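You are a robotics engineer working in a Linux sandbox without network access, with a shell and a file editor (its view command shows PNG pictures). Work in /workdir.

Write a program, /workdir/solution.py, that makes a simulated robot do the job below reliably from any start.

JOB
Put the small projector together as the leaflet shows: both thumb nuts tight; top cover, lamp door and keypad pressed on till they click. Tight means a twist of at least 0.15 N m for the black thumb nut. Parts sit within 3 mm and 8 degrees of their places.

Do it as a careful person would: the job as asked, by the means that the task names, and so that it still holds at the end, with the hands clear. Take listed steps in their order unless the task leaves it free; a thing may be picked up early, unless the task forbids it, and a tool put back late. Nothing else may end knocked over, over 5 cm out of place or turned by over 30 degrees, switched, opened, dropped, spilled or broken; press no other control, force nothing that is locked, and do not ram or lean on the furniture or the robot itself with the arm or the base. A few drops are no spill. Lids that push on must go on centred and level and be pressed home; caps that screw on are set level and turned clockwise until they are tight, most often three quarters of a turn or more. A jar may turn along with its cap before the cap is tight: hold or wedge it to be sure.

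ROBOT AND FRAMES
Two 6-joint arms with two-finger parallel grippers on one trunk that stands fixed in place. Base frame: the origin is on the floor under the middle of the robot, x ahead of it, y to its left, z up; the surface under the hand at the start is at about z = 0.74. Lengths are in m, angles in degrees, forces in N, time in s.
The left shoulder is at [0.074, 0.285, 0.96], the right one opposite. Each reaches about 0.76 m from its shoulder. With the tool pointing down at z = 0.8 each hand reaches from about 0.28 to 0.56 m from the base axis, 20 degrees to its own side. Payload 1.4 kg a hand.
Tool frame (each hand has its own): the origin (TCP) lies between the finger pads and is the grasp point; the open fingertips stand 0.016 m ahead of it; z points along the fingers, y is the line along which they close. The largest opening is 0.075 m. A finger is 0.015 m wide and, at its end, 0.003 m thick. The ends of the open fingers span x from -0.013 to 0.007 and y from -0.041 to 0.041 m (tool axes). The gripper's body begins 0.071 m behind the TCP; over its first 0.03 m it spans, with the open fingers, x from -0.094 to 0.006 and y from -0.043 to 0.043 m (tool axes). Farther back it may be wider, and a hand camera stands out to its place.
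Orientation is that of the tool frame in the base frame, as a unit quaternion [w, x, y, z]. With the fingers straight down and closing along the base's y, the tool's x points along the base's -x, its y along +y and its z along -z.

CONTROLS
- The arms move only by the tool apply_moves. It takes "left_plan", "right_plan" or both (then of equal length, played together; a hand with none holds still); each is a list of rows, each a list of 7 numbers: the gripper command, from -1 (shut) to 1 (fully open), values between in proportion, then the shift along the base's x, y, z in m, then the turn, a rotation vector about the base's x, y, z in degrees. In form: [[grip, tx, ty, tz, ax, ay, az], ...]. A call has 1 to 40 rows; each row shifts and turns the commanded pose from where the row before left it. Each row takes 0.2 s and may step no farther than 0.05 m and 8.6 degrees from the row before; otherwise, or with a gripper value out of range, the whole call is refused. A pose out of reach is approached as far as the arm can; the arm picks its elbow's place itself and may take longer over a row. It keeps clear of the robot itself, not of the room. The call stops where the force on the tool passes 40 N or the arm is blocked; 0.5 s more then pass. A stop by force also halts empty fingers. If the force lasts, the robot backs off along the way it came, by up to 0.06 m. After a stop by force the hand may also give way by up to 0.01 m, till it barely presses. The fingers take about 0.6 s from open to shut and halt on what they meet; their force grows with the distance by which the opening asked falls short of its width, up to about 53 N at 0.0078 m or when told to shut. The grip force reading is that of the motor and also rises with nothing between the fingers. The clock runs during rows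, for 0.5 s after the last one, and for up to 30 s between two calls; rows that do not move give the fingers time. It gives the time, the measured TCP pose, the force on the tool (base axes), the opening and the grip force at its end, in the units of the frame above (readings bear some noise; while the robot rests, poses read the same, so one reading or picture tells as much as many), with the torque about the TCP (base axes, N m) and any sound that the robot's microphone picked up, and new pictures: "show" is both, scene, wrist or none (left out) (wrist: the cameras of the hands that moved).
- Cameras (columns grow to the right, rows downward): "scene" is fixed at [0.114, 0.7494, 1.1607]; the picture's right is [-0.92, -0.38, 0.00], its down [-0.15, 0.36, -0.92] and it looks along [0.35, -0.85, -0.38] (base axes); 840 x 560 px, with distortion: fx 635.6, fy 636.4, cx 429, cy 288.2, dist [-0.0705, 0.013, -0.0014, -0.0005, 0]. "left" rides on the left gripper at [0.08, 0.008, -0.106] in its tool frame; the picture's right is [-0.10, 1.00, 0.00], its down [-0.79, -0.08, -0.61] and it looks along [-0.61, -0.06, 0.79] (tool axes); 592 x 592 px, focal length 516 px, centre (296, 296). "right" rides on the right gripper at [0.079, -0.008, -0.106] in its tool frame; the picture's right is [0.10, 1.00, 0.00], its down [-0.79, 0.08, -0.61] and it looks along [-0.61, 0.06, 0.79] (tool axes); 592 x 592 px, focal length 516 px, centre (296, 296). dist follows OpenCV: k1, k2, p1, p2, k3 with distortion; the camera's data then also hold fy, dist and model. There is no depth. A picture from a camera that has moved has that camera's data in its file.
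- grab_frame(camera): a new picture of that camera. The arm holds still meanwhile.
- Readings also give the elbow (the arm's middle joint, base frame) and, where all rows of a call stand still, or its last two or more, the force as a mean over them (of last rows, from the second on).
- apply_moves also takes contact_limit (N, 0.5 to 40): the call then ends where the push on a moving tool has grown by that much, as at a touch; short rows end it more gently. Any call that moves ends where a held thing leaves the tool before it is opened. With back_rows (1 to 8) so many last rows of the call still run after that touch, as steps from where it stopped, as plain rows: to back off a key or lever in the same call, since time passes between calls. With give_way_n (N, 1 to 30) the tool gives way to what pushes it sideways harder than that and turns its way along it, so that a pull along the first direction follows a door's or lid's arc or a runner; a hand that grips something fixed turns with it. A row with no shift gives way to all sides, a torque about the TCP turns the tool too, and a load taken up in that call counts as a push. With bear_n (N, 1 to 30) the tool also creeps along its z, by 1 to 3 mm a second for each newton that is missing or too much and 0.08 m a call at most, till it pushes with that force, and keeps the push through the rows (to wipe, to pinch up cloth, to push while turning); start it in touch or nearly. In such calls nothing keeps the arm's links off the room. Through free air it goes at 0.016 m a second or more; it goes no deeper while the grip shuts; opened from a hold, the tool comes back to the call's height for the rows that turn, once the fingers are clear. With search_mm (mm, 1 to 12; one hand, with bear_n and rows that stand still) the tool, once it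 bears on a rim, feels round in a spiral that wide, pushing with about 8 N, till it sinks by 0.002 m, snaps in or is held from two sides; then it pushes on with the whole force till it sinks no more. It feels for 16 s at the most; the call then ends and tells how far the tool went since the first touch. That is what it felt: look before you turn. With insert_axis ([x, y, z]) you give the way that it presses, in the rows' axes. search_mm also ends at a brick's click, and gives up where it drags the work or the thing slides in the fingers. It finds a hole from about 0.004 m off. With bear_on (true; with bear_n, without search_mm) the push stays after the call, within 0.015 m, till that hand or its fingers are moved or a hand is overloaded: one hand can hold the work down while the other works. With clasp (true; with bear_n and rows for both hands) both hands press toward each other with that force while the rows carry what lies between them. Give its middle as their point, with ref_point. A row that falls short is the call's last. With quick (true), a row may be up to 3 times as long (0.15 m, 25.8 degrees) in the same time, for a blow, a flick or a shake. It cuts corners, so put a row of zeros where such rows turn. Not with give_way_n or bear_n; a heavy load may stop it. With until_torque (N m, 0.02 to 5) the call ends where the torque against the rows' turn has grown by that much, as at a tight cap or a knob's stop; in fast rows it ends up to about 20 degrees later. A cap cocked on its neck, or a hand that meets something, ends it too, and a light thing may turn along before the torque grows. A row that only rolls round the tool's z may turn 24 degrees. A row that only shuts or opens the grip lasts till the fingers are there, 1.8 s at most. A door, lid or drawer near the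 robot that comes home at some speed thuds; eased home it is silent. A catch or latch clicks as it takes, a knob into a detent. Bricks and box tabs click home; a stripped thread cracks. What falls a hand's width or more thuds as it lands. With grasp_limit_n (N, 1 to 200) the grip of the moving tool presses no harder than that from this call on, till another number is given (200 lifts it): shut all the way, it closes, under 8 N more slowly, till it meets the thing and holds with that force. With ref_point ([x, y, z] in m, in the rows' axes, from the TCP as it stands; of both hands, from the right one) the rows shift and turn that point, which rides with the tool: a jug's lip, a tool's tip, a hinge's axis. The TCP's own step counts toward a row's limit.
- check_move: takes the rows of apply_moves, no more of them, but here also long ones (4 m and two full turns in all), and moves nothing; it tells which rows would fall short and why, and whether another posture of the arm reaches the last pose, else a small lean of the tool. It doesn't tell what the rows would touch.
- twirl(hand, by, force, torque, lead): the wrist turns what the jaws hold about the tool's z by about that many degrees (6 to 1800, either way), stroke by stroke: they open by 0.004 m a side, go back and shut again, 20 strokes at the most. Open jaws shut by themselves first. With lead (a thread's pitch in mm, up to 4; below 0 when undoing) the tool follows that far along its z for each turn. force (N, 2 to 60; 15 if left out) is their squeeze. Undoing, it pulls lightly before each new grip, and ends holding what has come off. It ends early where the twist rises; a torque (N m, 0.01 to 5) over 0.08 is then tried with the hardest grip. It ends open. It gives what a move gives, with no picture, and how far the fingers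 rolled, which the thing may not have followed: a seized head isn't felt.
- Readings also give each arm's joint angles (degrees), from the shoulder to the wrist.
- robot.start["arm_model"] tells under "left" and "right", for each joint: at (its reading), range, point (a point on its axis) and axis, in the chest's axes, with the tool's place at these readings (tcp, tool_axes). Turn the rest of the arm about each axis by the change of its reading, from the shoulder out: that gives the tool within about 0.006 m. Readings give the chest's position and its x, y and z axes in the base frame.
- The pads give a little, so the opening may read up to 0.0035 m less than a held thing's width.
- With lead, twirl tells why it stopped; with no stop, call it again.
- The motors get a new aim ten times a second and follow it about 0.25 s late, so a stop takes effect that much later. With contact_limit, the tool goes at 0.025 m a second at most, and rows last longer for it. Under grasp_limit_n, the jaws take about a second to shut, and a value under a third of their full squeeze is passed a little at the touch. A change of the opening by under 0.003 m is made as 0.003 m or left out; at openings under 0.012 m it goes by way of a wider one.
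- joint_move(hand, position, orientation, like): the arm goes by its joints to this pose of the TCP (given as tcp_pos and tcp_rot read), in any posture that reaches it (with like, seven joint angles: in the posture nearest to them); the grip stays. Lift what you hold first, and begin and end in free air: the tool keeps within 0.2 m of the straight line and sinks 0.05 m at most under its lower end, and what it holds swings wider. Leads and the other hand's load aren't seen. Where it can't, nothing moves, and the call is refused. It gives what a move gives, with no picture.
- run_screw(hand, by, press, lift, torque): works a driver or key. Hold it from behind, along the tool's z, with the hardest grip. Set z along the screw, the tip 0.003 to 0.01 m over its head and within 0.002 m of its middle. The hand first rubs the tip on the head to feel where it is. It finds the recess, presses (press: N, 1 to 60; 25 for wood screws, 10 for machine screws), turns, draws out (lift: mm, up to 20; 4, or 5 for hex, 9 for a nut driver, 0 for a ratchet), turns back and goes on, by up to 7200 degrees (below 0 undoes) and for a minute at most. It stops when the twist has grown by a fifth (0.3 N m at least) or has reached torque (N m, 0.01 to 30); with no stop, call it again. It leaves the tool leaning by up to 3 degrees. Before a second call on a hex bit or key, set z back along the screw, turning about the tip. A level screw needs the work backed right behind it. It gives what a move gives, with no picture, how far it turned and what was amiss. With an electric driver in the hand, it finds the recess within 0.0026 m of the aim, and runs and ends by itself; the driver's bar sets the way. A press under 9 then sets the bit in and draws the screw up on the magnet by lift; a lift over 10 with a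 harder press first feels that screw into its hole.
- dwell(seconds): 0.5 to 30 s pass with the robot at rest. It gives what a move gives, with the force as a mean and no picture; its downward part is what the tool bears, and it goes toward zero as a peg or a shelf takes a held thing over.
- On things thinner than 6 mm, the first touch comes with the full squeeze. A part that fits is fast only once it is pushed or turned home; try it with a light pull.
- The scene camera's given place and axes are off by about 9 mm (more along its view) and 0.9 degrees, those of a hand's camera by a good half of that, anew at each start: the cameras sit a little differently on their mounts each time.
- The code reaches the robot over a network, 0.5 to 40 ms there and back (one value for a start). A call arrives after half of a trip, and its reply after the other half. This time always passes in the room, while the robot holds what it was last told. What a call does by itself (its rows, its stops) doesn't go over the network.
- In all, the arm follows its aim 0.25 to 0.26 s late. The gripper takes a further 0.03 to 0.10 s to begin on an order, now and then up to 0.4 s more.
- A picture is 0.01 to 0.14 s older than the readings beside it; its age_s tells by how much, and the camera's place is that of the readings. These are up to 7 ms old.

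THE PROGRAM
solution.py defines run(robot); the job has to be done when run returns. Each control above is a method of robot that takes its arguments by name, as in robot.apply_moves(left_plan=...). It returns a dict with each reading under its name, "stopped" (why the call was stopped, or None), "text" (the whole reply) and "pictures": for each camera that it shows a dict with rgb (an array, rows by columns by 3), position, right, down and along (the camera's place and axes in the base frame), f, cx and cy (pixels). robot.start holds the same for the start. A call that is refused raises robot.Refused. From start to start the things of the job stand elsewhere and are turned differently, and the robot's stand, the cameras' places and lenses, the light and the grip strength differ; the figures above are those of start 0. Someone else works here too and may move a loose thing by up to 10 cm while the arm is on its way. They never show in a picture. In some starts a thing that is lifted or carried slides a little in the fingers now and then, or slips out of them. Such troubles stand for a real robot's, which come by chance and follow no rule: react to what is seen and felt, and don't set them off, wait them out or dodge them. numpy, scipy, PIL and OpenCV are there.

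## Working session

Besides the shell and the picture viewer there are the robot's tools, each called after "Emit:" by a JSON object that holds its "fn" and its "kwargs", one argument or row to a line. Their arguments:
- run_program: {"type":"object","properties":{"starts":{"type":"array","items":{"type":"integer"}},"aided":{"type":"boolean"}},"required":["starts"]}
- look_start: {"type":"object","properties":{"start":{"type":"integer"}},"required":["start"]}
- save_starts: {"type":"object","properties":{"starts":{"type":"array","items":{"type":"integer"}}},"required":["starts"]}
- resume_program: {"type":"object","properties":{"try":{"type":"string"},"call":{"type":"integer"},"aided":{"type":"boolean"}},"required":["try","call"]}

Start 0 reads:
time_s: 0.0
left_tcp_pos: [0.2697, 0.0316, 0.9595]
left_tcp_rot: [-0.002, 0.003, 1.0, 0.005]
left_contact_force: [0.0, 0.3, 0.8]
left_wrist_torque: [0.01, 0.02, -0.02]
left_opening: 0.0751
left_grasp_force: 0.1
left_joint angles: [46.7, 22.1, 0.0, 82.7, 75.7, 90.3, 46.5]
left_elbow: [0.142, 0.213, 1.2049]
right_tcp_pos: [0.2876, -0.1703, 1.0176]
right_tcp_rot: [0.001, 0.001, 1.0, 0.003]
right_contact_force: [0.5, 0.8, 0.5]
right_wrist_torque: [-0.02, 0.02, -0.01]
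right_opening: 0.0751
right_grasp_force: 0.0
right_joint angles: [25.4, 6.7, 0.0, 89.0, 84.1, 89.7, 25.5]
right_elbow: [0.106, -0.2779, 1.2219]
chest position: [-0.0, -0.0001, 0.9599]
chest axes: [[1.0, -0.0004, 0.0], [0.0004, 1.0, 0.0], [0.0, 0.0, 1.0]]
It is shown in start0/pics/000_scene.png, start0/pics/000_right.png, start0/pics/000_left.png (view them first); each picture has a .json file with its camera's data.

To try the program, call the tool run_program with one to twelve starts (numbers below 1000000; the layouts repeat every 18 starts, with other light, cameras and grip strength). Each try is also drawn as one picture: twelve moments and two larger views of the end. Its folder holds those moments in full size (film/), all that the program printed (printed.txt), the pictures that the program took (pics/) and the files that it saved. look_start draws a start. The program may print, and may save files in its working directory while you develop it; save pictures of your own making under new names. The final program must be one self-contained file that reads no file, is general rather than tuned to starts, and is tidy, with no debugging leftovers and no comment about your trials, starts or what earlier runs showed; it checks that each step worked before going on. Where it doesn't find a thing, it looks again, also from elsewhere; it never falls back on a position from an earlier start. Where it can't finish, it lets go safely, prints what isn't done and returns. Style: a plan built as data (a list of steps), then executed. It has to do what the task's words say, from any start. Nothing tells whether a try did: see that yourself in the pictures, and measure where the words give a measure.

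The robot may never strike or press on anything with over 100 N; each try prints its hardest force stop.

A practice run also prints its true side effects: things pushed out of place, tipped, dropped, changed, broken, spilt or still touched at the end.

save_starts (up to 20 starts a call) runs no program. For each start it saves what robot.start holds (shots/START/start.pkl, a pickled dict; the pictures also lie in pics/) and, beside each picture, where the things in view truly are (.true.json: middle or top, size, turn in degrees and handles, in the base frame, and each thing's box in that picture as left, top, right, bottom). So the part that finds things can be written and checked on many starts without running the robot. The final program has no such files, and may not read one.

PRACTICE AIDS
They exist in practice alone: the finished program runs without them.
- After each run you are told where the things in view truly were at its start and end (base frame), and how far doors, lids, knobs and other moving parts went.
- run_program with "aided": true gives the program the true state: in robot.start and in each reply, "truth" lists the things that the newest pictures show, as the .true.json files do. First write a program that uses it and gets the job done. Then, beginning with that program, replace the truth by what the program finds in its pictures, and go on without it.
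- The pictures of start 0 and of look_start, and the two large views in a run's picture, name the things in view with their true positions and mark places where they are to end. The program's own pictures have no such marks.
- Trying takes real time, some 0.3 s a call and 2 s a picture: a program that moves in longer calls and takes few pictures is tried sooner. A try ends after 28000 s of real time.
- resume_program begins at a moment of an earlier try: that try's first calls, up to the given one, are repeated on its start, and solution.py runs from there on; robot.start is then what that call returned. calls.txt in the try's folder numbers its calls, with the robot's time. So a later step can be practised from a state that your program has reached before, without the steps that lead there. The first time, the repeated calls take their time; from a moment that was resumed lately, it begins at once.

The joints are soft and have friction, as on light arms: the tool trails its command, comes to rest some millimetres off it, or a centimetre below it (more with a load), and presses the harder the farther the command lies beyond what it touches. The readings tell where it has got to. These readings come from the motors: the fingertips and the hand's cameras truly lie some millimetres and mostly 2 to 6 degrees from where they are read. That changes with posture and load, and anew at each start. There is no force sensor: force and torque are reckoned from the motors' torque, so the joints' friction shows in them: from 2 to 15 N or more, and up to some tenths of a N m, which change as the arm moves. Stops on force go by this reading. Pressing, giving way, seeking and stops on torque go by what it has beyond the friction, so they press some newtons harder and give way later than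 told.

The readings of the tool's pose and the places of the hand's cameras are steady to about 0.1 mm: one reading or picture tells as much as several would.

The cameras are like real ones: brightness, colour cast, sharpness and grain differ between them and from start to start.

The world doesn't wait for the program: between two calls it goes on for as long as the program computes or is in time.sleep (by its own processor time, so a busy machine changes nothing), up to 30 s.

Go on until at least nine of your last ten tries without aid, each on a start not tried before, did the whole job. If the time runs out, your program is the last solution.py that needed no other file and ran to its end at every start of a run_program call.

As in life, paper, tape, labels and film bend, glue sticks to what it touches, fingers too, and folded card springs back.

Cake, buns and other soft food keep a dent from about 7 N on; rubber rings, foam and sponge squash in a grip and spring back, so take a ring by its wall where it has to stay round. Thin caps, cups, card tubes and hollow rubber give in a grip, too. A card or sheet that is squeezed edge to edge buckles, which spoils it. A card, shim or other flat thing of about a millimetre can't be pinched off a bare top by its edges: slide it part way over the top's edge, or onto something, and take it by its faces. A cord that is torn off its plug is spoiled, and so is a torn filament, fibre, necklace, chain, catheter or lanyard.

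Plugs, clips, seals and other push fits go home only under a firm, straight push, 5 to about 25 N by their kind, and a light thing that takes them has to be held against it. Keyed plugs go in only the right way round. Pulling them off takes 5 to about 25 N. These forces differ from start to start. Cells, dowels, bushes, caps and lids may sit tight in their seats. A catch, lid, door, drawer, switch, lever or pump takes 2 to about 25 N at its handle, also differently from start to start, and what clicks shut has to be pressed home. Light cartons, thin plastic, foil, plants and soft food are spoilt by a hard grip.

```bash
cd /workdir; ls -laR . | head -50; cat start0/pics/*.json; nproc; free -g; python3 -c "import cv2, scipy, numpy; print(cv2.__version__, scipy.__version__, numpy.__version__)"
```

```text
.:
total 16
drwxr-xr-x  4 agent agent 4096 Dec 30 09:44 .
drwxr-xr-x 22 root  root  4096 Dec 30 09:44 ..
drwxr-xr-x  2 agent agent 4096 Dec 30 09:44 pics
drwxr-xr-x  3 agent agent 4096 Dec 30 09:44 start0

./pics:
total 8
drwxr-xr-x 2 agent agent 4096 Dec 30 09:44 .
drwxr-xr-x 4 agent agent 4096 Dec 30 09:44 ..

./start0:
total 12
drwxr-xr-x 3 agent agent 4096 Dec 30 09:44 .
drwxr-xr-x 4 agent agent 4096 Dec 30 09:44 ..
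drwxr-xr-x 2 agent agent 4096 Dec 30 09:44 pics

./start0/pics:
total 1588
drwxr-xr-x 2 agent agent   4096 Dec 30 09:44 .
drwxr-xr-x 3 agent agent   4096 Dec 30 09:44 ..
-rw-r--r-- 1 agent agent    197 Jan  1  1970 000_left.json
-rw-r--r-- 1 agent agent 499621 Jan  1  1970 000_left.png
-rw-r--r-- 1 agent agent    198 Jan  1  1970 000_right.json
-rw-r--r-- 1 agent agent 529637 Jan  1  1970 000_right.png
-rw-r--r-- 1 agent agent    276 Jan  1  1970 000_scene.json
-rw-r--r-- 1 agent agent 572089 Jan  1  1970 000_scene.png
{"position": [0.19, 0.0401, 1.0671], "right": [0.1038, 0.9946, 0.0117], "down": [0.7876, -0.0894, 0.6097], "along": [0.6073, -0.0541, -0.7926], "f": 516.0, "cx": 296.0, "cy": 296.0, "age_s": 0.043}{"position": [0.2082, -0.1785, 1.1234], "right": [-0.0941, 0.9956, 0.0077], "down": [0.7855, 0.0695, 0.6148], "along": [0.6116, 0.064, -0.7886], "f": 516.0, "cx": 296.0, "cy": 296.0, "age_s": 0.026}{"position": [0.114, 0.7494, 1.1607], "right": [-0.9238, -0.3828, 0.0], "down": [-0.1473, 0.3555, -0.923], "along": [0.3533, -0.8527, -0.3848], "f": 635.6, "cx": 429.0, "cy": 288.2, "fy": 636.4, "dist": [-0.0705, 0.013, -0.0014, -0.0005, 0], "model": "radial", "age_s": 0.064}2
               total        used        free      shared  buff/cache   available
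Mem:               3           0           3           0           0           3
Swap:              0           0           0
4.12.0 1.16.1 2.3.5
```

View /workdir/start0/pics/000_scene.png

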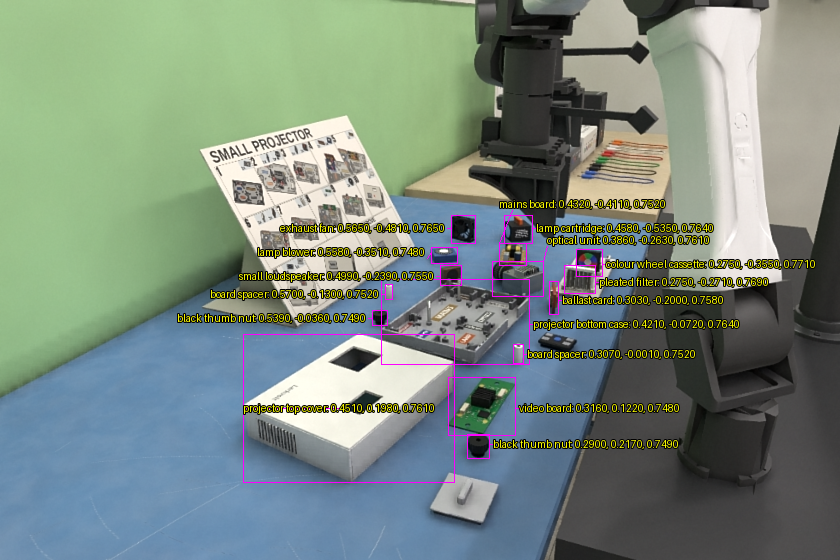

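View /workdir/start0/pics/000_right.png

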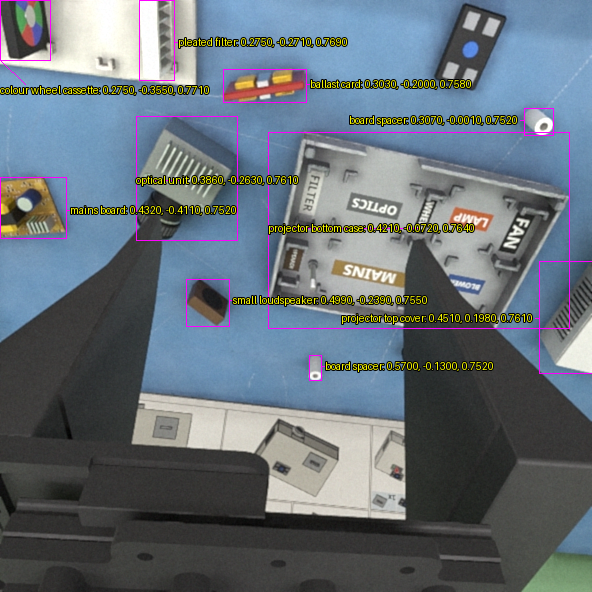

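View /workdir/start0/pics/000_left.png

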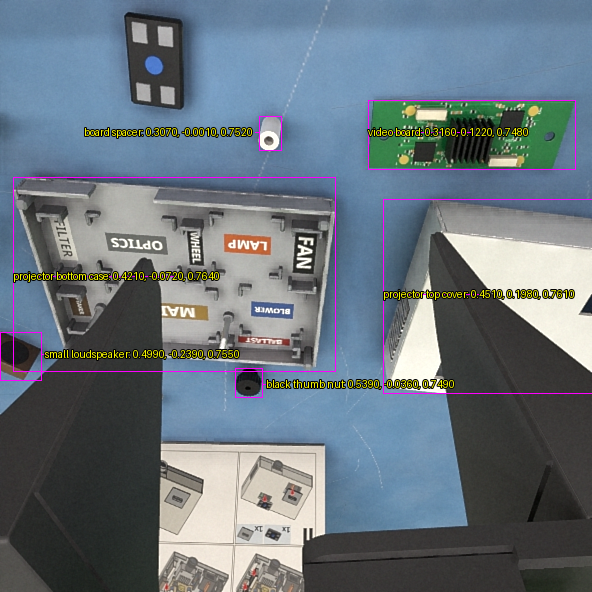

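Emit:
{"fn": "save_starts", "kwargs": {
  "starts": [0,1,2,3,4,5,6,7,8,9,10,11,12,13,14,15,16,17]
}}

```text
shots/0: start.pkl, pics/000_scene.true.json, pics/000_right.true.json, pics/000_left.true.json
shots/1: start.pkl, pics/000_scene.true.json, pics/000_right.true.json, pics/000_left.true.json
shots/2: start.pkl, pics/000_scene.true.json, pics/000_right.true.json, pics/000_left.true.json
shots/3: start.pkl, pics/000_scene.true.json, pics/000_right.true.json, pics/000_left.true.json
shots/4: start.pkl, pics/000_scene.true.json, pics/000_right.true.json, pics/000_left.true.json
shots/5: start.pkl, pics/000_scene.true.json, pics/000_right.true.json, pics/000_left.true.json
shots/6: start.pkl, pics/000_scene.true.json, pics/000_right.true.json, pics/000_left.true.json
shots/7: start.pkl, pics/000_scene.true.json, pics/000_right.true.json, pics/000_left.true.json
shots/8: start.pkl, pics/000_scene.true.json, pics/000_right.true.json, pics/000_left.true.json
shots/9: start.pkl, pics/000_scene.true.json, pics/000_right.true.json, pics/000_left.true.json
shots/10: start.pkl, pics/000_scene.true.json, pics/000_right.true.json, pics/000_left.true.json
shots/11: start.pkl, pics/000_scene.true.json, pics/000_right.true.json, pics/000_left.true.json
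shots/12: start.pkl, pics/000_scene.true.json, pics/000_right.true.json, pics/000_left.true.json
shots/13: start.pkl, pics/000_scene.true.json, pics/000_right.true.json, pics/000_left.true.json
shots/14: start.pkl, pics/000_scene.true.json, pics/000_right.true.json, pics/000_left.true.json
shots/15: start.pkl, pics/000_scene.true.json, pics/000_right.true.json, pics/000_left.true.json
shots/16: start.pkl, pics/000_scene.true.json, pics/000_right.true.json, pics/000_left.true.json
shots/17: start.pkl, pics/000_scene.true.json, pics/000_right.true.json, pics/000_left.true.json
```

Emit:
{"fn": "look_start", "kwargs": {
  "start": 1
}}

```text
time_s: 0.0
left_tcp_pos: [0.29, 0.1653, 0.9927]
left_tcp_rot: [-0.002, 0.0, 1.0, -0.002]
left_contact_force: [-0.8, 0.2, 0.5]
left_wrist_torque: [-0.05, 0.0, 0.02]
left_opening: 0.0749
left_grasp_force: 0.0
left_joint angles: [26.0, 7.4, 0.0, 93.8, 78.9, 89.7, 26.0]
left_elbow: [0.1081, 0.276, 1.2222]
right_tcp_pos: [0.3194, -0.0991, 0.9581]
right_tcp_rot: [0.001, -0.001, 1.0, 0.005]
right_contact_force: [0.0, 0.1, -1.1]
right_wrist_torque: [0.0, 0.01, -0.01]
right_opening: 0.0749
right_grasp_force: 0.0
right_joint angles: [33.3, 19.9, 0.0, 86.1, 73.6, 89.6, 33.2]
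right_elbow: [0.1518, -0.2401, 1.2079]
chest position: [0.0001, -0.0, 0.9599]
chest axes: [[1.0, 0.0, 0.0], [0.0, 1.0, 0.0], [0.0, 0.0, 1.0]]
pictures: runs/002_start1/pics/000_scene.png, runs/002_start1/pics/000_right.png, runs/002_start1/pics/000_left.png
```

```bash
cd /workdir; ls -R shots/0 runs; cat shots/0/pics/000_scene.true.json; echo; python3 -c "
import pickle
d=pickle.load(open('shots/0/start.pkl','rb'))
for k,v in d.items():
    if k=='pictures':
        for c,p in v.items(): print(c,{a:(b if a!='rgb' else b.shape) for a,b in p.items()})
    else: print(k,v)
"
```

```text
runs:
002_start1

runs/002_start1:
pics

runs/002_start1/pics:
000_left.json
000_left.png
000_right.json
000_right.png
000_scene.json
000_scene.png

shots/0:
pics
start.pkl

shots/0/pics:
000_left.json
000_left.png
000_left.true.json
000_right.json
000_right.png
000_right.true.json
000_scene.json
000_scene.png
000_scene.true.json
{"time_s": 0.0, "things": [{"name": "projector bottom case", "centre": [0.421, -0.072, 0.764], "size": [0.21, 0.15, 0.048], "yaw": -96.0, "tilt": 0, "foot_top_z": [0.74, 0.788], "box": [381, 279, 529, 364]}, {"name": "optical unit", "centre": [0.386, -0.263, 0.761], "size": [0.056, 0.083, 0.043], "yaw": 63.0, "tilt": 0, "foot_top_z": [0.74, 0.783], "box": [492, 261, 543, 296]}, {"name": "colour wheel cassette", "centre": [0.275, -0.355, 0.771], "size": [0.044, 0.008, 0.046], "yaw": 0.0, "tilt": 0, "foot_top_z": [0.748, 0.794], "box": [576, 249, 602, 276]}, {"name": "lamp cartridge", "centre": [0.458, -0.535, 0.764], "size": [0.046, 0.046, 0.048], "yaw": 36.0, "tilt": 0, "foot_top_z": [0.74, 0.788], "box": [504, 215, 532, 243]}, {"name": "exhaust fan", "centre": [0.565, -0.481, 0.765], "size": [0.05, 0.015, 0.05], "yaw": -16.0, "tilt": 0, "foot_top_z": [0.74, 0.79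], "box": [451, 215, 475, 243]}, {"name": "lamp blower", "centre": [0.558, -0.351, 0.748], "size": [0.046, 0.046, 0.016], "yaw": 33.0, "tilt": 0, "foot_top_z": [0.74, 0.756], "box": [431, 247, 457, 263]}, {"name": "ballast card", "centre": [0.303, -0.2, 0.758], "size": [0.056, 0.012, 0.036], "yaw": -75.0, "tilt": 0, "foot_top_z": [0.74, 0.776], "box": [549, 281, 558, 314]}, {"name": "mains board", "centre": [0.432, -0.411, 0.752], "size": [0.08, 0.05, 0.024], "yaw": 102.0, "tilt": 0, "foot_top_z": [0.74, 0.763], "box": [499, 243, 526, 265]}, {"name": "small loudspeaker", "centre": [0.499, -0.239, 0.755], "size": [0.036, 0.012, 0.03], "yaw": 51.0, "tilt": 0, "foot_top_z": [0.74, 0.77], "box": [440, 265, 461, 285]}, {"name": "pleated filter", "centre": [0.275, -0.271, 0.769], "size": [0.05, 0.01, 0.042], "yaw": 0.0, "tilt": 0, "foot_top_z": [0.748, 0.79], "box": [564, 265, 595, 293]}, {"name": "video board", "centre": [0.316, 0.122, 0.748], "size": [0.12, 0.044, 0.016], "yaw": -92.0, "tilt": 0, "foot_top_z": [0.74, 0.756], "box": [448, 377, 515, 435]}, {"name": "board spacer", "centre": [0.57, -0.13, 0.752], "size": [0.012, 0.012, 0.024], "yaw": -97.0, "tilt": 0, "foot_top_z": [0.74, 0.764], "box": [385, 284, 392, 299]}, {"name": "board spacer", "centre": [0.307, -0.001, 0.752], "size": [0.012, 0.012, 0.024], "yaw": -175.0, "tilt": 0, "foot_top_z": [0.74, 0.764], "box": [513, 344, 523, 363]}, {"name": "black thumb nut", "centre": [0.539, -0.036, 0.749], "size": [0.023, 0.023, 0.018], "yaw": -8.0, "tilt": 0, "foot_top_z": [0.74, 0.758], "box": [372, 310, 387, 325]}, {"name": "black thumb nut", "centre": [0.29, 0.217, 0.749], "size": [0.023, 0.023, 0.018], "yaw": -119.0, "tilt": 0, "foot_top_z": [0.74, 0.758], "box": [467, 434, 489, 458]}, {"name": "projector top cover", "centre":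 [0.451, 0.198, 0.761], "size": [0.21, 0.15, 0.043], "yaw": 81.0, "tilt": 0, "foot_top_z": [0.74, 0.783], "box": [243, 334, 454, 482]}]}
stopped None
text time_s: 0.0
left_tcp_pos: [0.2697, 0.0316, 0.9595]
left_tcp_rot: [-0.002, 0.003, 1.0, 0.005]
left_contact_force: [0.0, 0.3, 0.8]
left_wrist_torque: [0.01, 0.02, -0.02]
left_opening: 0.0751
left_grasp_force: 0.1
left_joint angles: [46.7, 22.1, 0.0, 82.7, 75.7, 90.3, 46.5]
left_elbow: [0.142, 0.213, 1.2049]
right_tcp_pos: [0.2876, -0.1703, 1.0176]
right_tcp_rot: [0.001, 0.001, 1.0, 0.003]
right_contact_force: [0.5, 0.8, 0.5]
right_wrist_torque: [-0.02, 0.02, -0.01]
right_opening: 0.0751
right_grasp_force: 0.0
right_joint angles: [25.4, 6.7, 0.0, 89.0, 84.1, 89.7, 25.5]
right_elbow: [0.106, -0.2779, 1.2219]
chest position: [-0.0, -0.0001, 0.9599]
chest axes: [[1.0, -0.0004, 0.0], [0.0004, 1.0, 0.0], [0.0, 0.0, 1.0]]
time_s 0.0
left_tcp_pos [0.2697, 0.0316, 0.9595]
left_tcp_rot [-0.002, 0.003, 1.0, 0.005]
left_contact_force [0.0, 0.3, 0.8]
left_wrist_torque [0.01, 0.02, -0.02]
left_opening 0.0751
left_grasp_force 0.1
left_joint angles [46.7, 22.1, 0.0, 82.7, 75.7, 90.3, 46.5]
left_elbow [0.142, 0.213, 1.2049]
right_tcp_pos [0.2876, -0.1703, 1.0176]
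right_tcp_rot [0.001, 0.001, 1.0, 0.003]
right_contact_force [0.5, 0.8, 0.5]
right_wrist_torque [-0.02, 0.02, -0.01]
right_opening 0.0751
right_grasp_force 0.0
right_joint angles [25.4, 6.7, 0.0, 89.0, 84.1, 89.7, 25.5]
right_elbow [0.106, -0.2779, 1.2219]
chest position [-0.0, -0.0001, 0.9599]
chest axes [[1.0, -0.0004, 0.0], [0.0004, 1.0, 0.0], [0.0, 0.0, 1.0]]
scene {'position': array([0.114 , 0.7494, 1.1607]), 'right': array([-0.9238, -0.3828,  0.    ]), 'down': array([-0.1473,  0.3555, -0.923 ]), 'along': array([ 0.3533, -0.8527, -0.3848]), 'f': 635.6, 'cx': 429.0, 'cy': 288.2, 'fy': 636.4, 'dist': array([-0.0705,  0.013 , -0.0014, -0.0005,  0.    ]), 'model': 'radial', 'age_s': 0.064, 'rgb': (560, 840, 3)}
right {'position': array([ 0.2082, -0.1785,  1.1234]), 'right': array([-0.0941,  0.9956,  0.0077]), 'down': array([0.7855, 0.0695, 0.6148]), 'along': array([ 0.6116,  0.064 , -0.7886]), 'f': 516.0, 'cx': 296.0, 'cy': 296.0, 'age_s': 0.026, 'rgb': (592, 592, 3)}
left {'position': array([0.19  , 0.0401, 1.0671]), 'right': array([0.1038, 0.9946, 0.0117]), 'down': array([ 0.7876, -0.0894,  0.6097]), 'along': array([ 0.6073, -0.0541, -0.7926]), 'f': 516.0, 'cx': 296.0, 'cy': 296.0, 'age_s': 0.043, 'rgb': (592, 592, 3)}
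arm_model {'left': {'at': [46.73, 22.15, 0.0, 82.71, 75.71, 90.27, 46.45], 'range': [[-148.0, 173.0], [-88.0, 118.0], [0.0, 0.0], [2.0, 175.0], [-88.0, 88.0], [2.0, 178.0], [-118.0, 118.0]], 'point': [[0.06, 0.3, -0.0409], [0.0737, 0.2854, 0.0], [0.0737, 0.2854, 0.0], [0.1419, 0.213, 0.2445], [0.3148, 0.0293, 0.2397], [0.3414, 0.0011, 0.1653], [0.3142, 0.0302, 0.1304]], 'axis': [[0.0, 0.0, -1.0], [0.7281, 0.6855, 0.0], [0.0, 0.0, 0.0], [0.7281, 0.6855, 0.0], [0.7281, 0.6855, 0.0], [0.6854, -0.7281, -0.0099], [0.0033, -0.0104, 0.9999]], 'slides': [False, False, False, False, False, False, False], 'tcp': [0.2698, 0.0318, -0.0004], 'tool_axes': [[-1.0, 0.0048, 0.0034], [0.0048, 0.9999, 0.0104], [-0.0033, 0.0104, -0.9999]]}, 'right': {'at': [25.37, 6.67, 0.0, 88.98, 84.14, 89.67, 25.49], 'range': [[-148.0, 173.0], [-88.0, 118.0], [0.0, 0.0], [2.0, 175.0], [-88.0, 88.0], [2.0, 178.0], [-118.0, 118.0]], 'point': [[0.06, -0.3, -0.0409], [0.0781, -0.2914, 0.0], [0.0781, -0.2914, 0.0], [0.1058, -0.2783, 0.2622], [0.3314, -0.1713, 0.2978], [0.3673, -0.1543, 0.224], [0.3317, -0.1709, 0.1885]], 'axis': [[0.0, 0.0, 1.0], [-0.4285, 0.9035, 0.0], [0.0, 0.0, 0.0], [-0.4285, 0.9035, 0.0], [-0.4285, 0.9035, 0.0], [-0.9035, -0.4285, -0.0037], [0.0009, 0.0068, -1.0]], 'slides': [False, False, False, False, False, False, False], 'tcp': [0.2878, -0.17, 0.0575], 'tool_axes': [[-1.0, 0.0021, -0.0009], [0.002, 1.0, 0.0068], [0.0009, 0.0068, -1.0]]}}
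```

View /workdir/runs/002_start1/pics/000_scene.png

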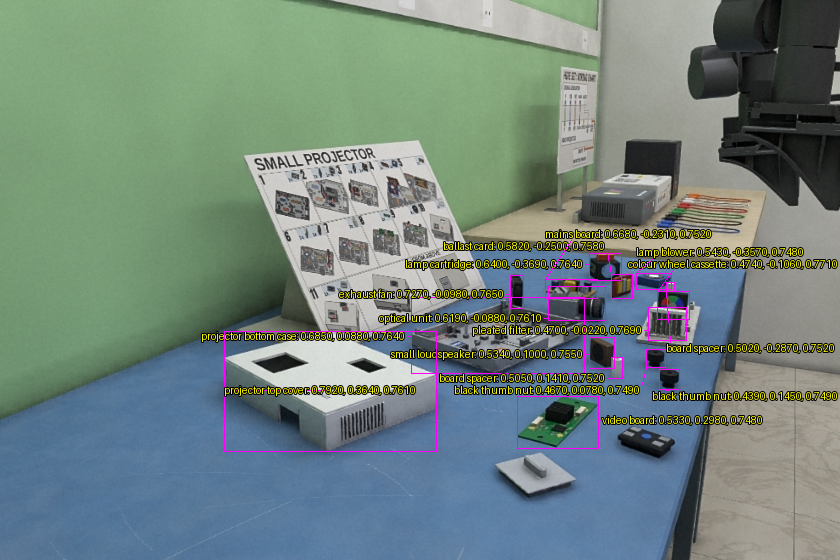

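```bash
cd /workdir; python3 -c "
import json,pickle
for s in range(18):
    th={}
    for c in ['scene','left','right']:
        d=json.load(open(f'shots/{s}/pics/000_{c}.true.json'))
        for t in d['things']:
            th[(t['name'],tuple(t['centre']))]=t
    st=pickle.load(open(f'shots/{s}/start.pkl','rb'))
    print('START',s,st['left_tcp_pos'],st['right_tcp_pos'],st['pictures']['scene']['position'],st['pictures']['scene']['along'], st['chest position'])
    for k,t in th.items(): print('   ',t['name'],t['centre'],t['yaw'],t['foot_top_z'], {a:b for a,b in t.items() if a not in ('name','centre','yaw','size','foot_top_z','box','tilt')})
" > layouts.txt; head -80 layouts.txt; grep -E "START|bottom case|top cover" layouts.txt
```

```text
START 0 [0.2697, 0.0316, 0.9595] [0.2876, -0.1703, 1.0176] [0.114  0.7494 1.1607] [ 0.3533 -0.8527 -0.3848] [-0.0, -0.0001, 0.9599]
    projector bottom case [0.421, -0.072, 0.764] -96.0 [0.74, 0.788] {}
    optical unit [0.386, -0.263, 0.761] 63.0 [0.74, 0.783] {}
    colour wheel cassette [0.275, -0.355, 0.771] 0.0 [0.748, 0.794] {}
    lamp cartridge [0.458, -0.535, 0.764] 36.0 [0.74, 0.788] {}
    exhaust fan [0.565, -0.481, 0.765] -16.0 [0.74, 0.79] {}
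    lamp blower [0.558, -0.351, 0.748] 33.0 [0.74, 0.756] {}
    ballast card [0.303, -0.2, 0.758] -75.0 [0.74, 0.776] {}
    mains board [0.432, -0.411, 0.752] 102.0 [0.74, 0.763] {}
    small loudspeaker [0.499, -0.239, 0.755] 51.0 [0.74, 0.77] {}
    pleated filter [0.275, -0.271, 0.769] 0.0 [0.748, 0.79] {}
    video board [0.316, 0.122, 0.748] -92.0 [0.74, 0.756] {}
    board spacer [0.57, -0.13, 0.752] -97.0 [0.74, 0.764] {}
    board spacer [0.307, -0.001, 0.752] -175.0 [0.74, 0.764] {}
    black thumb nut [0.539, -0.036, 0.749] -8.0 [0.74, 0.758] {}
    black thumb nut [0.29, 0.217, 0.749] -119.0 [0.74, 0.758] {}
    projector top cover [0.451, 0.198, 0.761] 81.0 [0.74, 0.783] {}
START 1 [0.29, 0.1653, 0.9927] [0.3194, -0.0991, 0.9581] [0.3369 0.9934 1.0784] [ 0.4312 -0.8664 -0.2517] [0.0001, -0.0, 0.9599]
    projector bottom case [0.685, 0.088, 0.764] -107.0 [0.74, 0.788] {}
    optical unit [0.619, -0.088, 0.761] -85.0 [0.74, 0.783] {}
    colour wheel cassette [0.474, -0.106, 0.771] 3.0 [0.748, 0.794] {}
    lamp cartridge [0.64, -0.369, 0.764] 122.0 [0.74, 0.788] {}
    exhaust fan [0.727, -0.098, 0.765] 117.0 [0.74, 0.79] {}
    lamp blower [0.543, -0.357, 0.748] 70.0 [0.74, 0.756] {}
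    ballast card [0.582, -0.25, 0.758] 68.0 [0.74, 0.776] {}
    mains board [0.668, -0.231, 0.752] -6.0 [0.74, 0.763] {}
    small loudspeaker [0.534, 0.1, 0.755] 141.0 [0.74, 0.77] {}
    pleated filter [0.47, -0.022, 0.769] 3.0 [0.748, 0.79] {}
    video board [0.533, 0.298, 0.748] -96.0 [0.74, 0.756] {}
    board spacer [0.505, 0.141, 0.752] 110.0 [0.74, 0.764] {}
    board spacer [0.502, -0.287, 0.752] -167.0 [0.74, 0.764] {}
    black thumb nut [0.467, 0.078, 0.749] -27.0 [0.74, 0.758] {}
    black thumb nut [0.439, 0.145, 0.749] -86.0 [0.74, 0.758] {}
    projector top cover [0.792, 0.364, 0.761] 159.0 [0.74, 0.783] {}
START 2 [0.2946, 0.4058, 0.9565] [0.3181, -0.2831, 0.9584] [ 0.0314 -0.9215  1.2008] [ 0.4431  0.7751 -0.4505] [0.0, -0.0, 0.9601]
    projector bottom case [0.545, -0.1, 0.764] -90.0 [0.74, 0.788] {}
    optical unit [0.699, -0.087, 0.761] 41.0 [0.74, 0.783] {}
    colour wheel cassette [0.447, -0.358, 0.771] 3.0 [0.748, 0.794] {}
    lamp cartridge [0.401, -0.574, 0.764] -111.0 [0.74, 0.788] {}
    exhaust fan [0.407, -0.226, 0.765] 28.0 [0.74, 0.79] {}
    lamp blower [0.603, -0.474, 0.748] 122.0 [0.74, 0.756] {}
    ballast card [0.732, -0.295, 0.758] -15.0 [0.74, 0.776] {}
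    mains board [0.567, -0.352, 0.752] 7.0 [0.74, 0.763] {}
    small loudspeaker [0.534, -0.232, 0.755] 1.0 [0.74, 0.77] {}
    pleated filter [0.443, -0.274, 0.769] 3.0 [0.748, 0.79] {}
    video board [0.508, 0.1, 0.748] -109.0 [0.74, 0.756] {}
    board spacer [0.409, -0.078, 0.752] -41.0 [0.74, 0.764] {}
    board spacer [0.529, -0.284, 0.752] 72.0 [0.74, 0.764] {}
    black thumb nut [0.406, -0.03, 0.749] -151.0 [0.74, 0.758] {}
    black thumb nut [0.416, 0.272, 0.749] -77.0 [0.74, 0.758] {}
    projector top cover [0.685, 0.142, 0.761] -81.0 [0.74, 0.783] {}
START 3 [0.2703, 0.0458, 0.959] [0.2306, -0.5007, 0.9576] [ 0.1612 -1.3603  1.1735] [ 0.2421  0.9376 -0.2497] [-0.0, -0.0002, 0.96]
    projector bottom case [0.575, -0.094, 0.764] -89.0 [0.74, 0.788] {}
    optical unit [0.674, -0.269, 0.761] 61.0 [0.74, 0.783] {}
    colour wheel cassette [0.411, -0.353, 0.771] 2.0 [0.748, 0.794] {}
    lamp cartridge [0.521, -0.295, 0.764] 138.0 [0.74, 0.788] {}
    exhaust fan [0.564, -0.382, 0.765] -15.0 [0.74, 0.79] {}
    lamp blower [0.609, -0.511, 0.748] 108.0 [0.74, 0.756] {}
    ballast card [0.388, -0.518, 0.758] 4.0 [0.74, 0.776] {}
    mains board [0.726, -0.388, 0.752] 30.0 [0.74, 0.763] {}
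    small loudspeaker [0.382, -0.193, 0.755] -139.0 [0.74, 0.77] {}
    pleated filter [0.408, -0.269, 0.769] 2.0 [0.748, 0.79] {}
    video board [0.505, 0.127, 0.748] 105.0 [0.74, 0.756] {}
    board spacer [0.37, -0.148, 0.752] 113.0 [0.74, 0.764] {}
    board spacer [0.436, -0.097, 0.752] 178.0 [0.74, 0.764] {}
    black thumb nut [0.694, -0.154, 0.749] 49.0 [0.74, 0.758] {}
    black thumb nut [0.373, -0.008, 0.749] -68.0 [0.74, 0.758] {}
    projector top cover [0.7, 0.224, 0.761] -4.0 [0.74, 0.783] {}
START 4 [0.2969, 0.4098, 0.9575] [0.3128, -0.242, 0.9592] [-0.0606 -0.823   1.1763] [ 0.609   0.6963 -0.3798] [-0.0, -0.0001, 0.9601]
    projector bottom case [0.561, -0.085, 0.764] 90.0 [0.74, 0.788] {}
    optical unit [0.416, -0.179, 0.761] -124.0 [0.74, 0.783] {}
    colour wheel cassette [0.425, -0.355, 0.771] 0.0 [0.748, 0.794] {}
    lamp cartridge [0.585, -0.321, 0.764] -121.0 [0.74, 0.788] {}
    exhaust fan [0.541, -0.485, 0.765] 80.0 [0.74, 0.79] {}
    lamp blower [0.68, -0.294, 0.748] 91.0 [0.74, 0.756] {}
    ballast card [0.487, -0.517, 0.758] 102.0 [0.74, 0.776] {}
    mains board [0.746, -0.39, 0.752] 10.0 [0.74, 0.763] {}
    small loudspeaker [0.363, -0.307, 0.755] 93.0 [0.74, 0.77] {}
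    pleated filter [0.425, -0.271, 0.769] 0.0 [0.748, 0.79] {}
    video board [0.51, 0.119, 0.748] 73.0 [0.74, 0.756] {}
START 0 [0.2697, 0.0316, 0.9595] [0.2876, -0.1703, 1.0176] [0.114  0.7494 1.1607] [ 0.3533 -0.8527 -0.3848] [-0.0, -0.0001, 0.9599]
    projector bottom case [0.421, -0.072, 0.764] -96.0 [0.74, 0.788] {}
    projector top cover [0.451, 0.198, 0.761] 81.0 [0.74, 0.783] {}
START 1 [0.29, 0.1653, 0.9927] [0.3194, -0.0991, 0.9581] [0.3369 0.9934 1.0784] [ 0.4312 -0.8664 -0.2517] [0.0001, -0.0, 0.9599]
    projector bottom case [0.685, 0.088, 0.764] -107.0 [0.74, 0.788] {}
    projector top cover [0.792, 0.364, 0.761] 159.0 [0.74, 0.783] {}
START 2 [0.2946, 0.4058, 0.9565] [0.3181, -0.2831, 0.9584] [ 0.0314 -0.9215  1.2008] [ 0.4431  0.7751 -0.4505] [0.0, -0.0, 0.9601]
    projector bottom case [0.545, -0.1, 0.764] -90.0 [0.74, 0.788] {}
    projector top cover [0.685, 0.142, 0.761] -81.0 [0.74, 0.783] {}
START 3 [0.2703, 0.0458, 0.959] [0.2306, -0.5007, 0.9576] [ 0.1612 -1.3603  1.1735] [ 0.2421  0.9376 -0.2497] [-0.0, -0.0002, 0.96]
    projector bottom case [0.575, -0.094, 0.764] -89.0 [0.74, 0.788] {}
    projector top cover [0.7, 0.224, 0.761] -4.0 [0.74, 0.783] {}
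START 4 [0.2969, 0.4098, 0.9575] [0.3128, -0.242, 0.9592] [-0.0606 -0.823   1.1763] [ 0.609   0.6963 -0.3798] [-0.0, -0.0001, 0.9601]
    projector bottom case [0.561, -0.085, 0.764] 90.0 [0.74, 0.788] {}
    projector top cover [0.652, 0.228, 0.761] -93.0 [0.74, 0.783] {}
START 5 [0.2932, 0.1602, 0.9822] [0.3398, -0.5107, 0.9562] [0.2226 0.8498 1.0698] [ 0.3569 -0.8913 -0.2796] [-0.0001, 0.0, 0.9599]
    projector bottom case [0.545, 0.0, 0.764] -90.0 [0.74, 0.788] {}
    projector top cover [0.609, 0.252, 0.761] -89.0 [0.74, 0.783] {}
START 6 [0.2548, 0.0994, 1.0052] [0.3434, -0.196, 0.9586] [ 0.4264 -0.997   1.1189] [-0.0666  0.9352 -0.3477] [0.0001, 0.0001, 0.9601]
    projector bottom case [0.411, 0.021, 0.764] -90.0 [0.74, 0.788] {}
    projector top cover [0.558, 0.25, 0.761] -90.0 [0.74, 0.783] {}
START 7 [0.3107, 0.1196, 0.9596] [0.2641, -0.4608, 0.9573] [0.4068 0.9422 1.0972] [ 0.131  -0.9431 -0.3056] [-0.0002, -0.0001, 0.96]
    projector bottom case [0.617, 0.023, 0.764] 172.0 [0.74, 0.788] {}
    projector top cover [0.637, 0.29, 0.761] -88.0 [0.74, 0.783] {}
START 8 [0.2912, 0.1627, 1.0228] [0.263, -0.4608, 1.0174] [0.0417 1.1335 1.2385] [ 0.3552 -0.8801 -0.3152] [0.0001, -0.0001, 0.9599]
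    projector bottom case [0.545, -0.023, 0.764] -90.0 [0.74, 0.788] {}
    projector top cover [0.598, 0.249, 0.761] -88.0 [0.74, 0.783] {}
START 9 [0.2721, 0.0285, 0.9862] [0.342, -0.3964, 0.9586] [0.2157 0.7572 1.2199] [ 0.2576 -0.8646 -0.4315] [-0.0001, -0.0, 0.9599]
    projector bottom case [0.496, -0.174, 0.764] 166.0 [0.74, 0.788] {}
    projector top cover [0.522, 0.099, 0.761] -85.0 [0.74, 0.783] {}
START 10 [0.2802, 0.4344, 0.9576] [0.3214, -0.2297, 1.0145] [-0.0291 -0.9063  1.1914] [ 0.4135  0.8127 -0.4105] [0.0002, 0.0, 0.96]
    projector bottom case [0.445, -0.05, 0.764] -90.0 [0.74, 0.788] {}
    projector top cover [0.542, 0.188, 0.761] 85.0 [0.74, 0.783] {}
START 11 [0.3029, 0.3895, 0.9576] [0.3613, -0.2882, 0.9589] [ 0.0169 -1.2486  1.4225] [ 0.382   0.8095 -0.446 ] [-0.0001, 0.0001, 0.9601]
    projector bottom case [0.607, -0.149, 0.764] -160.0 [0.74, 0.788] {}
    projector top cover [0.631, 0.148, 0.761] -6.0 [0.74, 0.783] {}
START 12 [0.2705, 0.0381, 0.9814] [0.3302, -0.2151, 0.9588] [ 0.022  -0.9304  1.1334] [ 0.4714  0.8152 -0.3366] [-0.0001, -0.0001, 0.9602]
    projector bottom case [0.522, -0.073, 0.764] 0.0 [0.74, 0.788] {}
    projector top cover [0.593, 0.174, 0.761] 83.0 [0.74, 0.783] {}
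START 13 [0.3166, 0.104, 0.9836] [0.2516, -0.4773, 1.0095] [ 0.339  -0.9708  1.0966] [ 0.1569  0.9362 -0.3143] [0.0, 0.0001, 0.9599]
    projector bottom case [0.589, -0.061, 0.764] 92.0 [0.74, 0.788] {}
    projector top cover [0.631, 0.184, 0.761] -102.0 [0.74, 0.783] {}
START 14 [0.2771, 0.1871, 1.0291] [0.2766, -0.4421, 0.9576] [0.2537 0.8606 1.2518] [ 0.3023 -0.831  -0.467 ] [-0.0001, -0.0001, 0.9599]
    projector bottom case [0.669, 0.039, 0.764] 173.0 [0.74, 0.788] {}
    projector top cover [0.686, 0.284, 0.761] -101.0 [0.74, 0.783] {}
START 15 [0.2721, 0.0243, 0.9601] [0.2852, -0.2729, 1.0252] [-0.0282 -0.9002  1.3118] [ 0.4243  0.764  -0.486 ] [0.0001, 0.0001, 0.9599]
    projector bottom case [0.582, -0.067, 0.764] 94.0 [0.74, 0.788] {}
    projector top cover [0.647, 0.34, 0.761] 175.0 [0.74, 0.783] {}
START 16 [0.2875, 0.4191, 0.9568] [0.2772, -0.5737, 0.9587] [ 0.2291 -0.0857  1.8972] [ 0.2127  0.0152 -0.977 ] [-0.0001, -0.0001, 0.96]
    projector bottom case [0.584, -0.033, 0.764] -88.0 [0.74, 0.788] {}
    projector top cover [0.704, 0.23, 0.761] -134.0 [0.74, 0.783] {}
START 17 [0.2702, 0.0413, 0.9591] [0.2354, -0.4921, 1.0075] [0.1858 0.8646 1.177 ] [ 0.3528 -0.8596 -0.3697] [0.0001, 0.0002, 0.9601]
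    projector bottom case [0.517, -0.063, 0.764] -89.0 [0.74, 0.788] {}
    projector top cover [0.605, 0.308, 0.761] 81.0 [0.74, 0.783] {}
```

```bash
cd /workdir; mkdir -p v; python3 -c "
import pickle,cv2,numpy as np
for g in range(3):
    ims=[]
    for s in range(6*g,6*g+6):
        st=pickle.load(open(f'shots/{s}/start.pkl','rb'))
        im=st['pictures']['scene']['rgb'][:,:,::-1].copy()
        cv2.putText(im,str(s),(10,30),0,1,(0,0,255),2)
        ims.append(im)
    m=np.vstack([np.hstack(ims[i:i+2]) for i in (0,2,4)])
    cv2.imwrite(f'v/scenes{g}.jpg',m)
"
```

```text
(no output)
```

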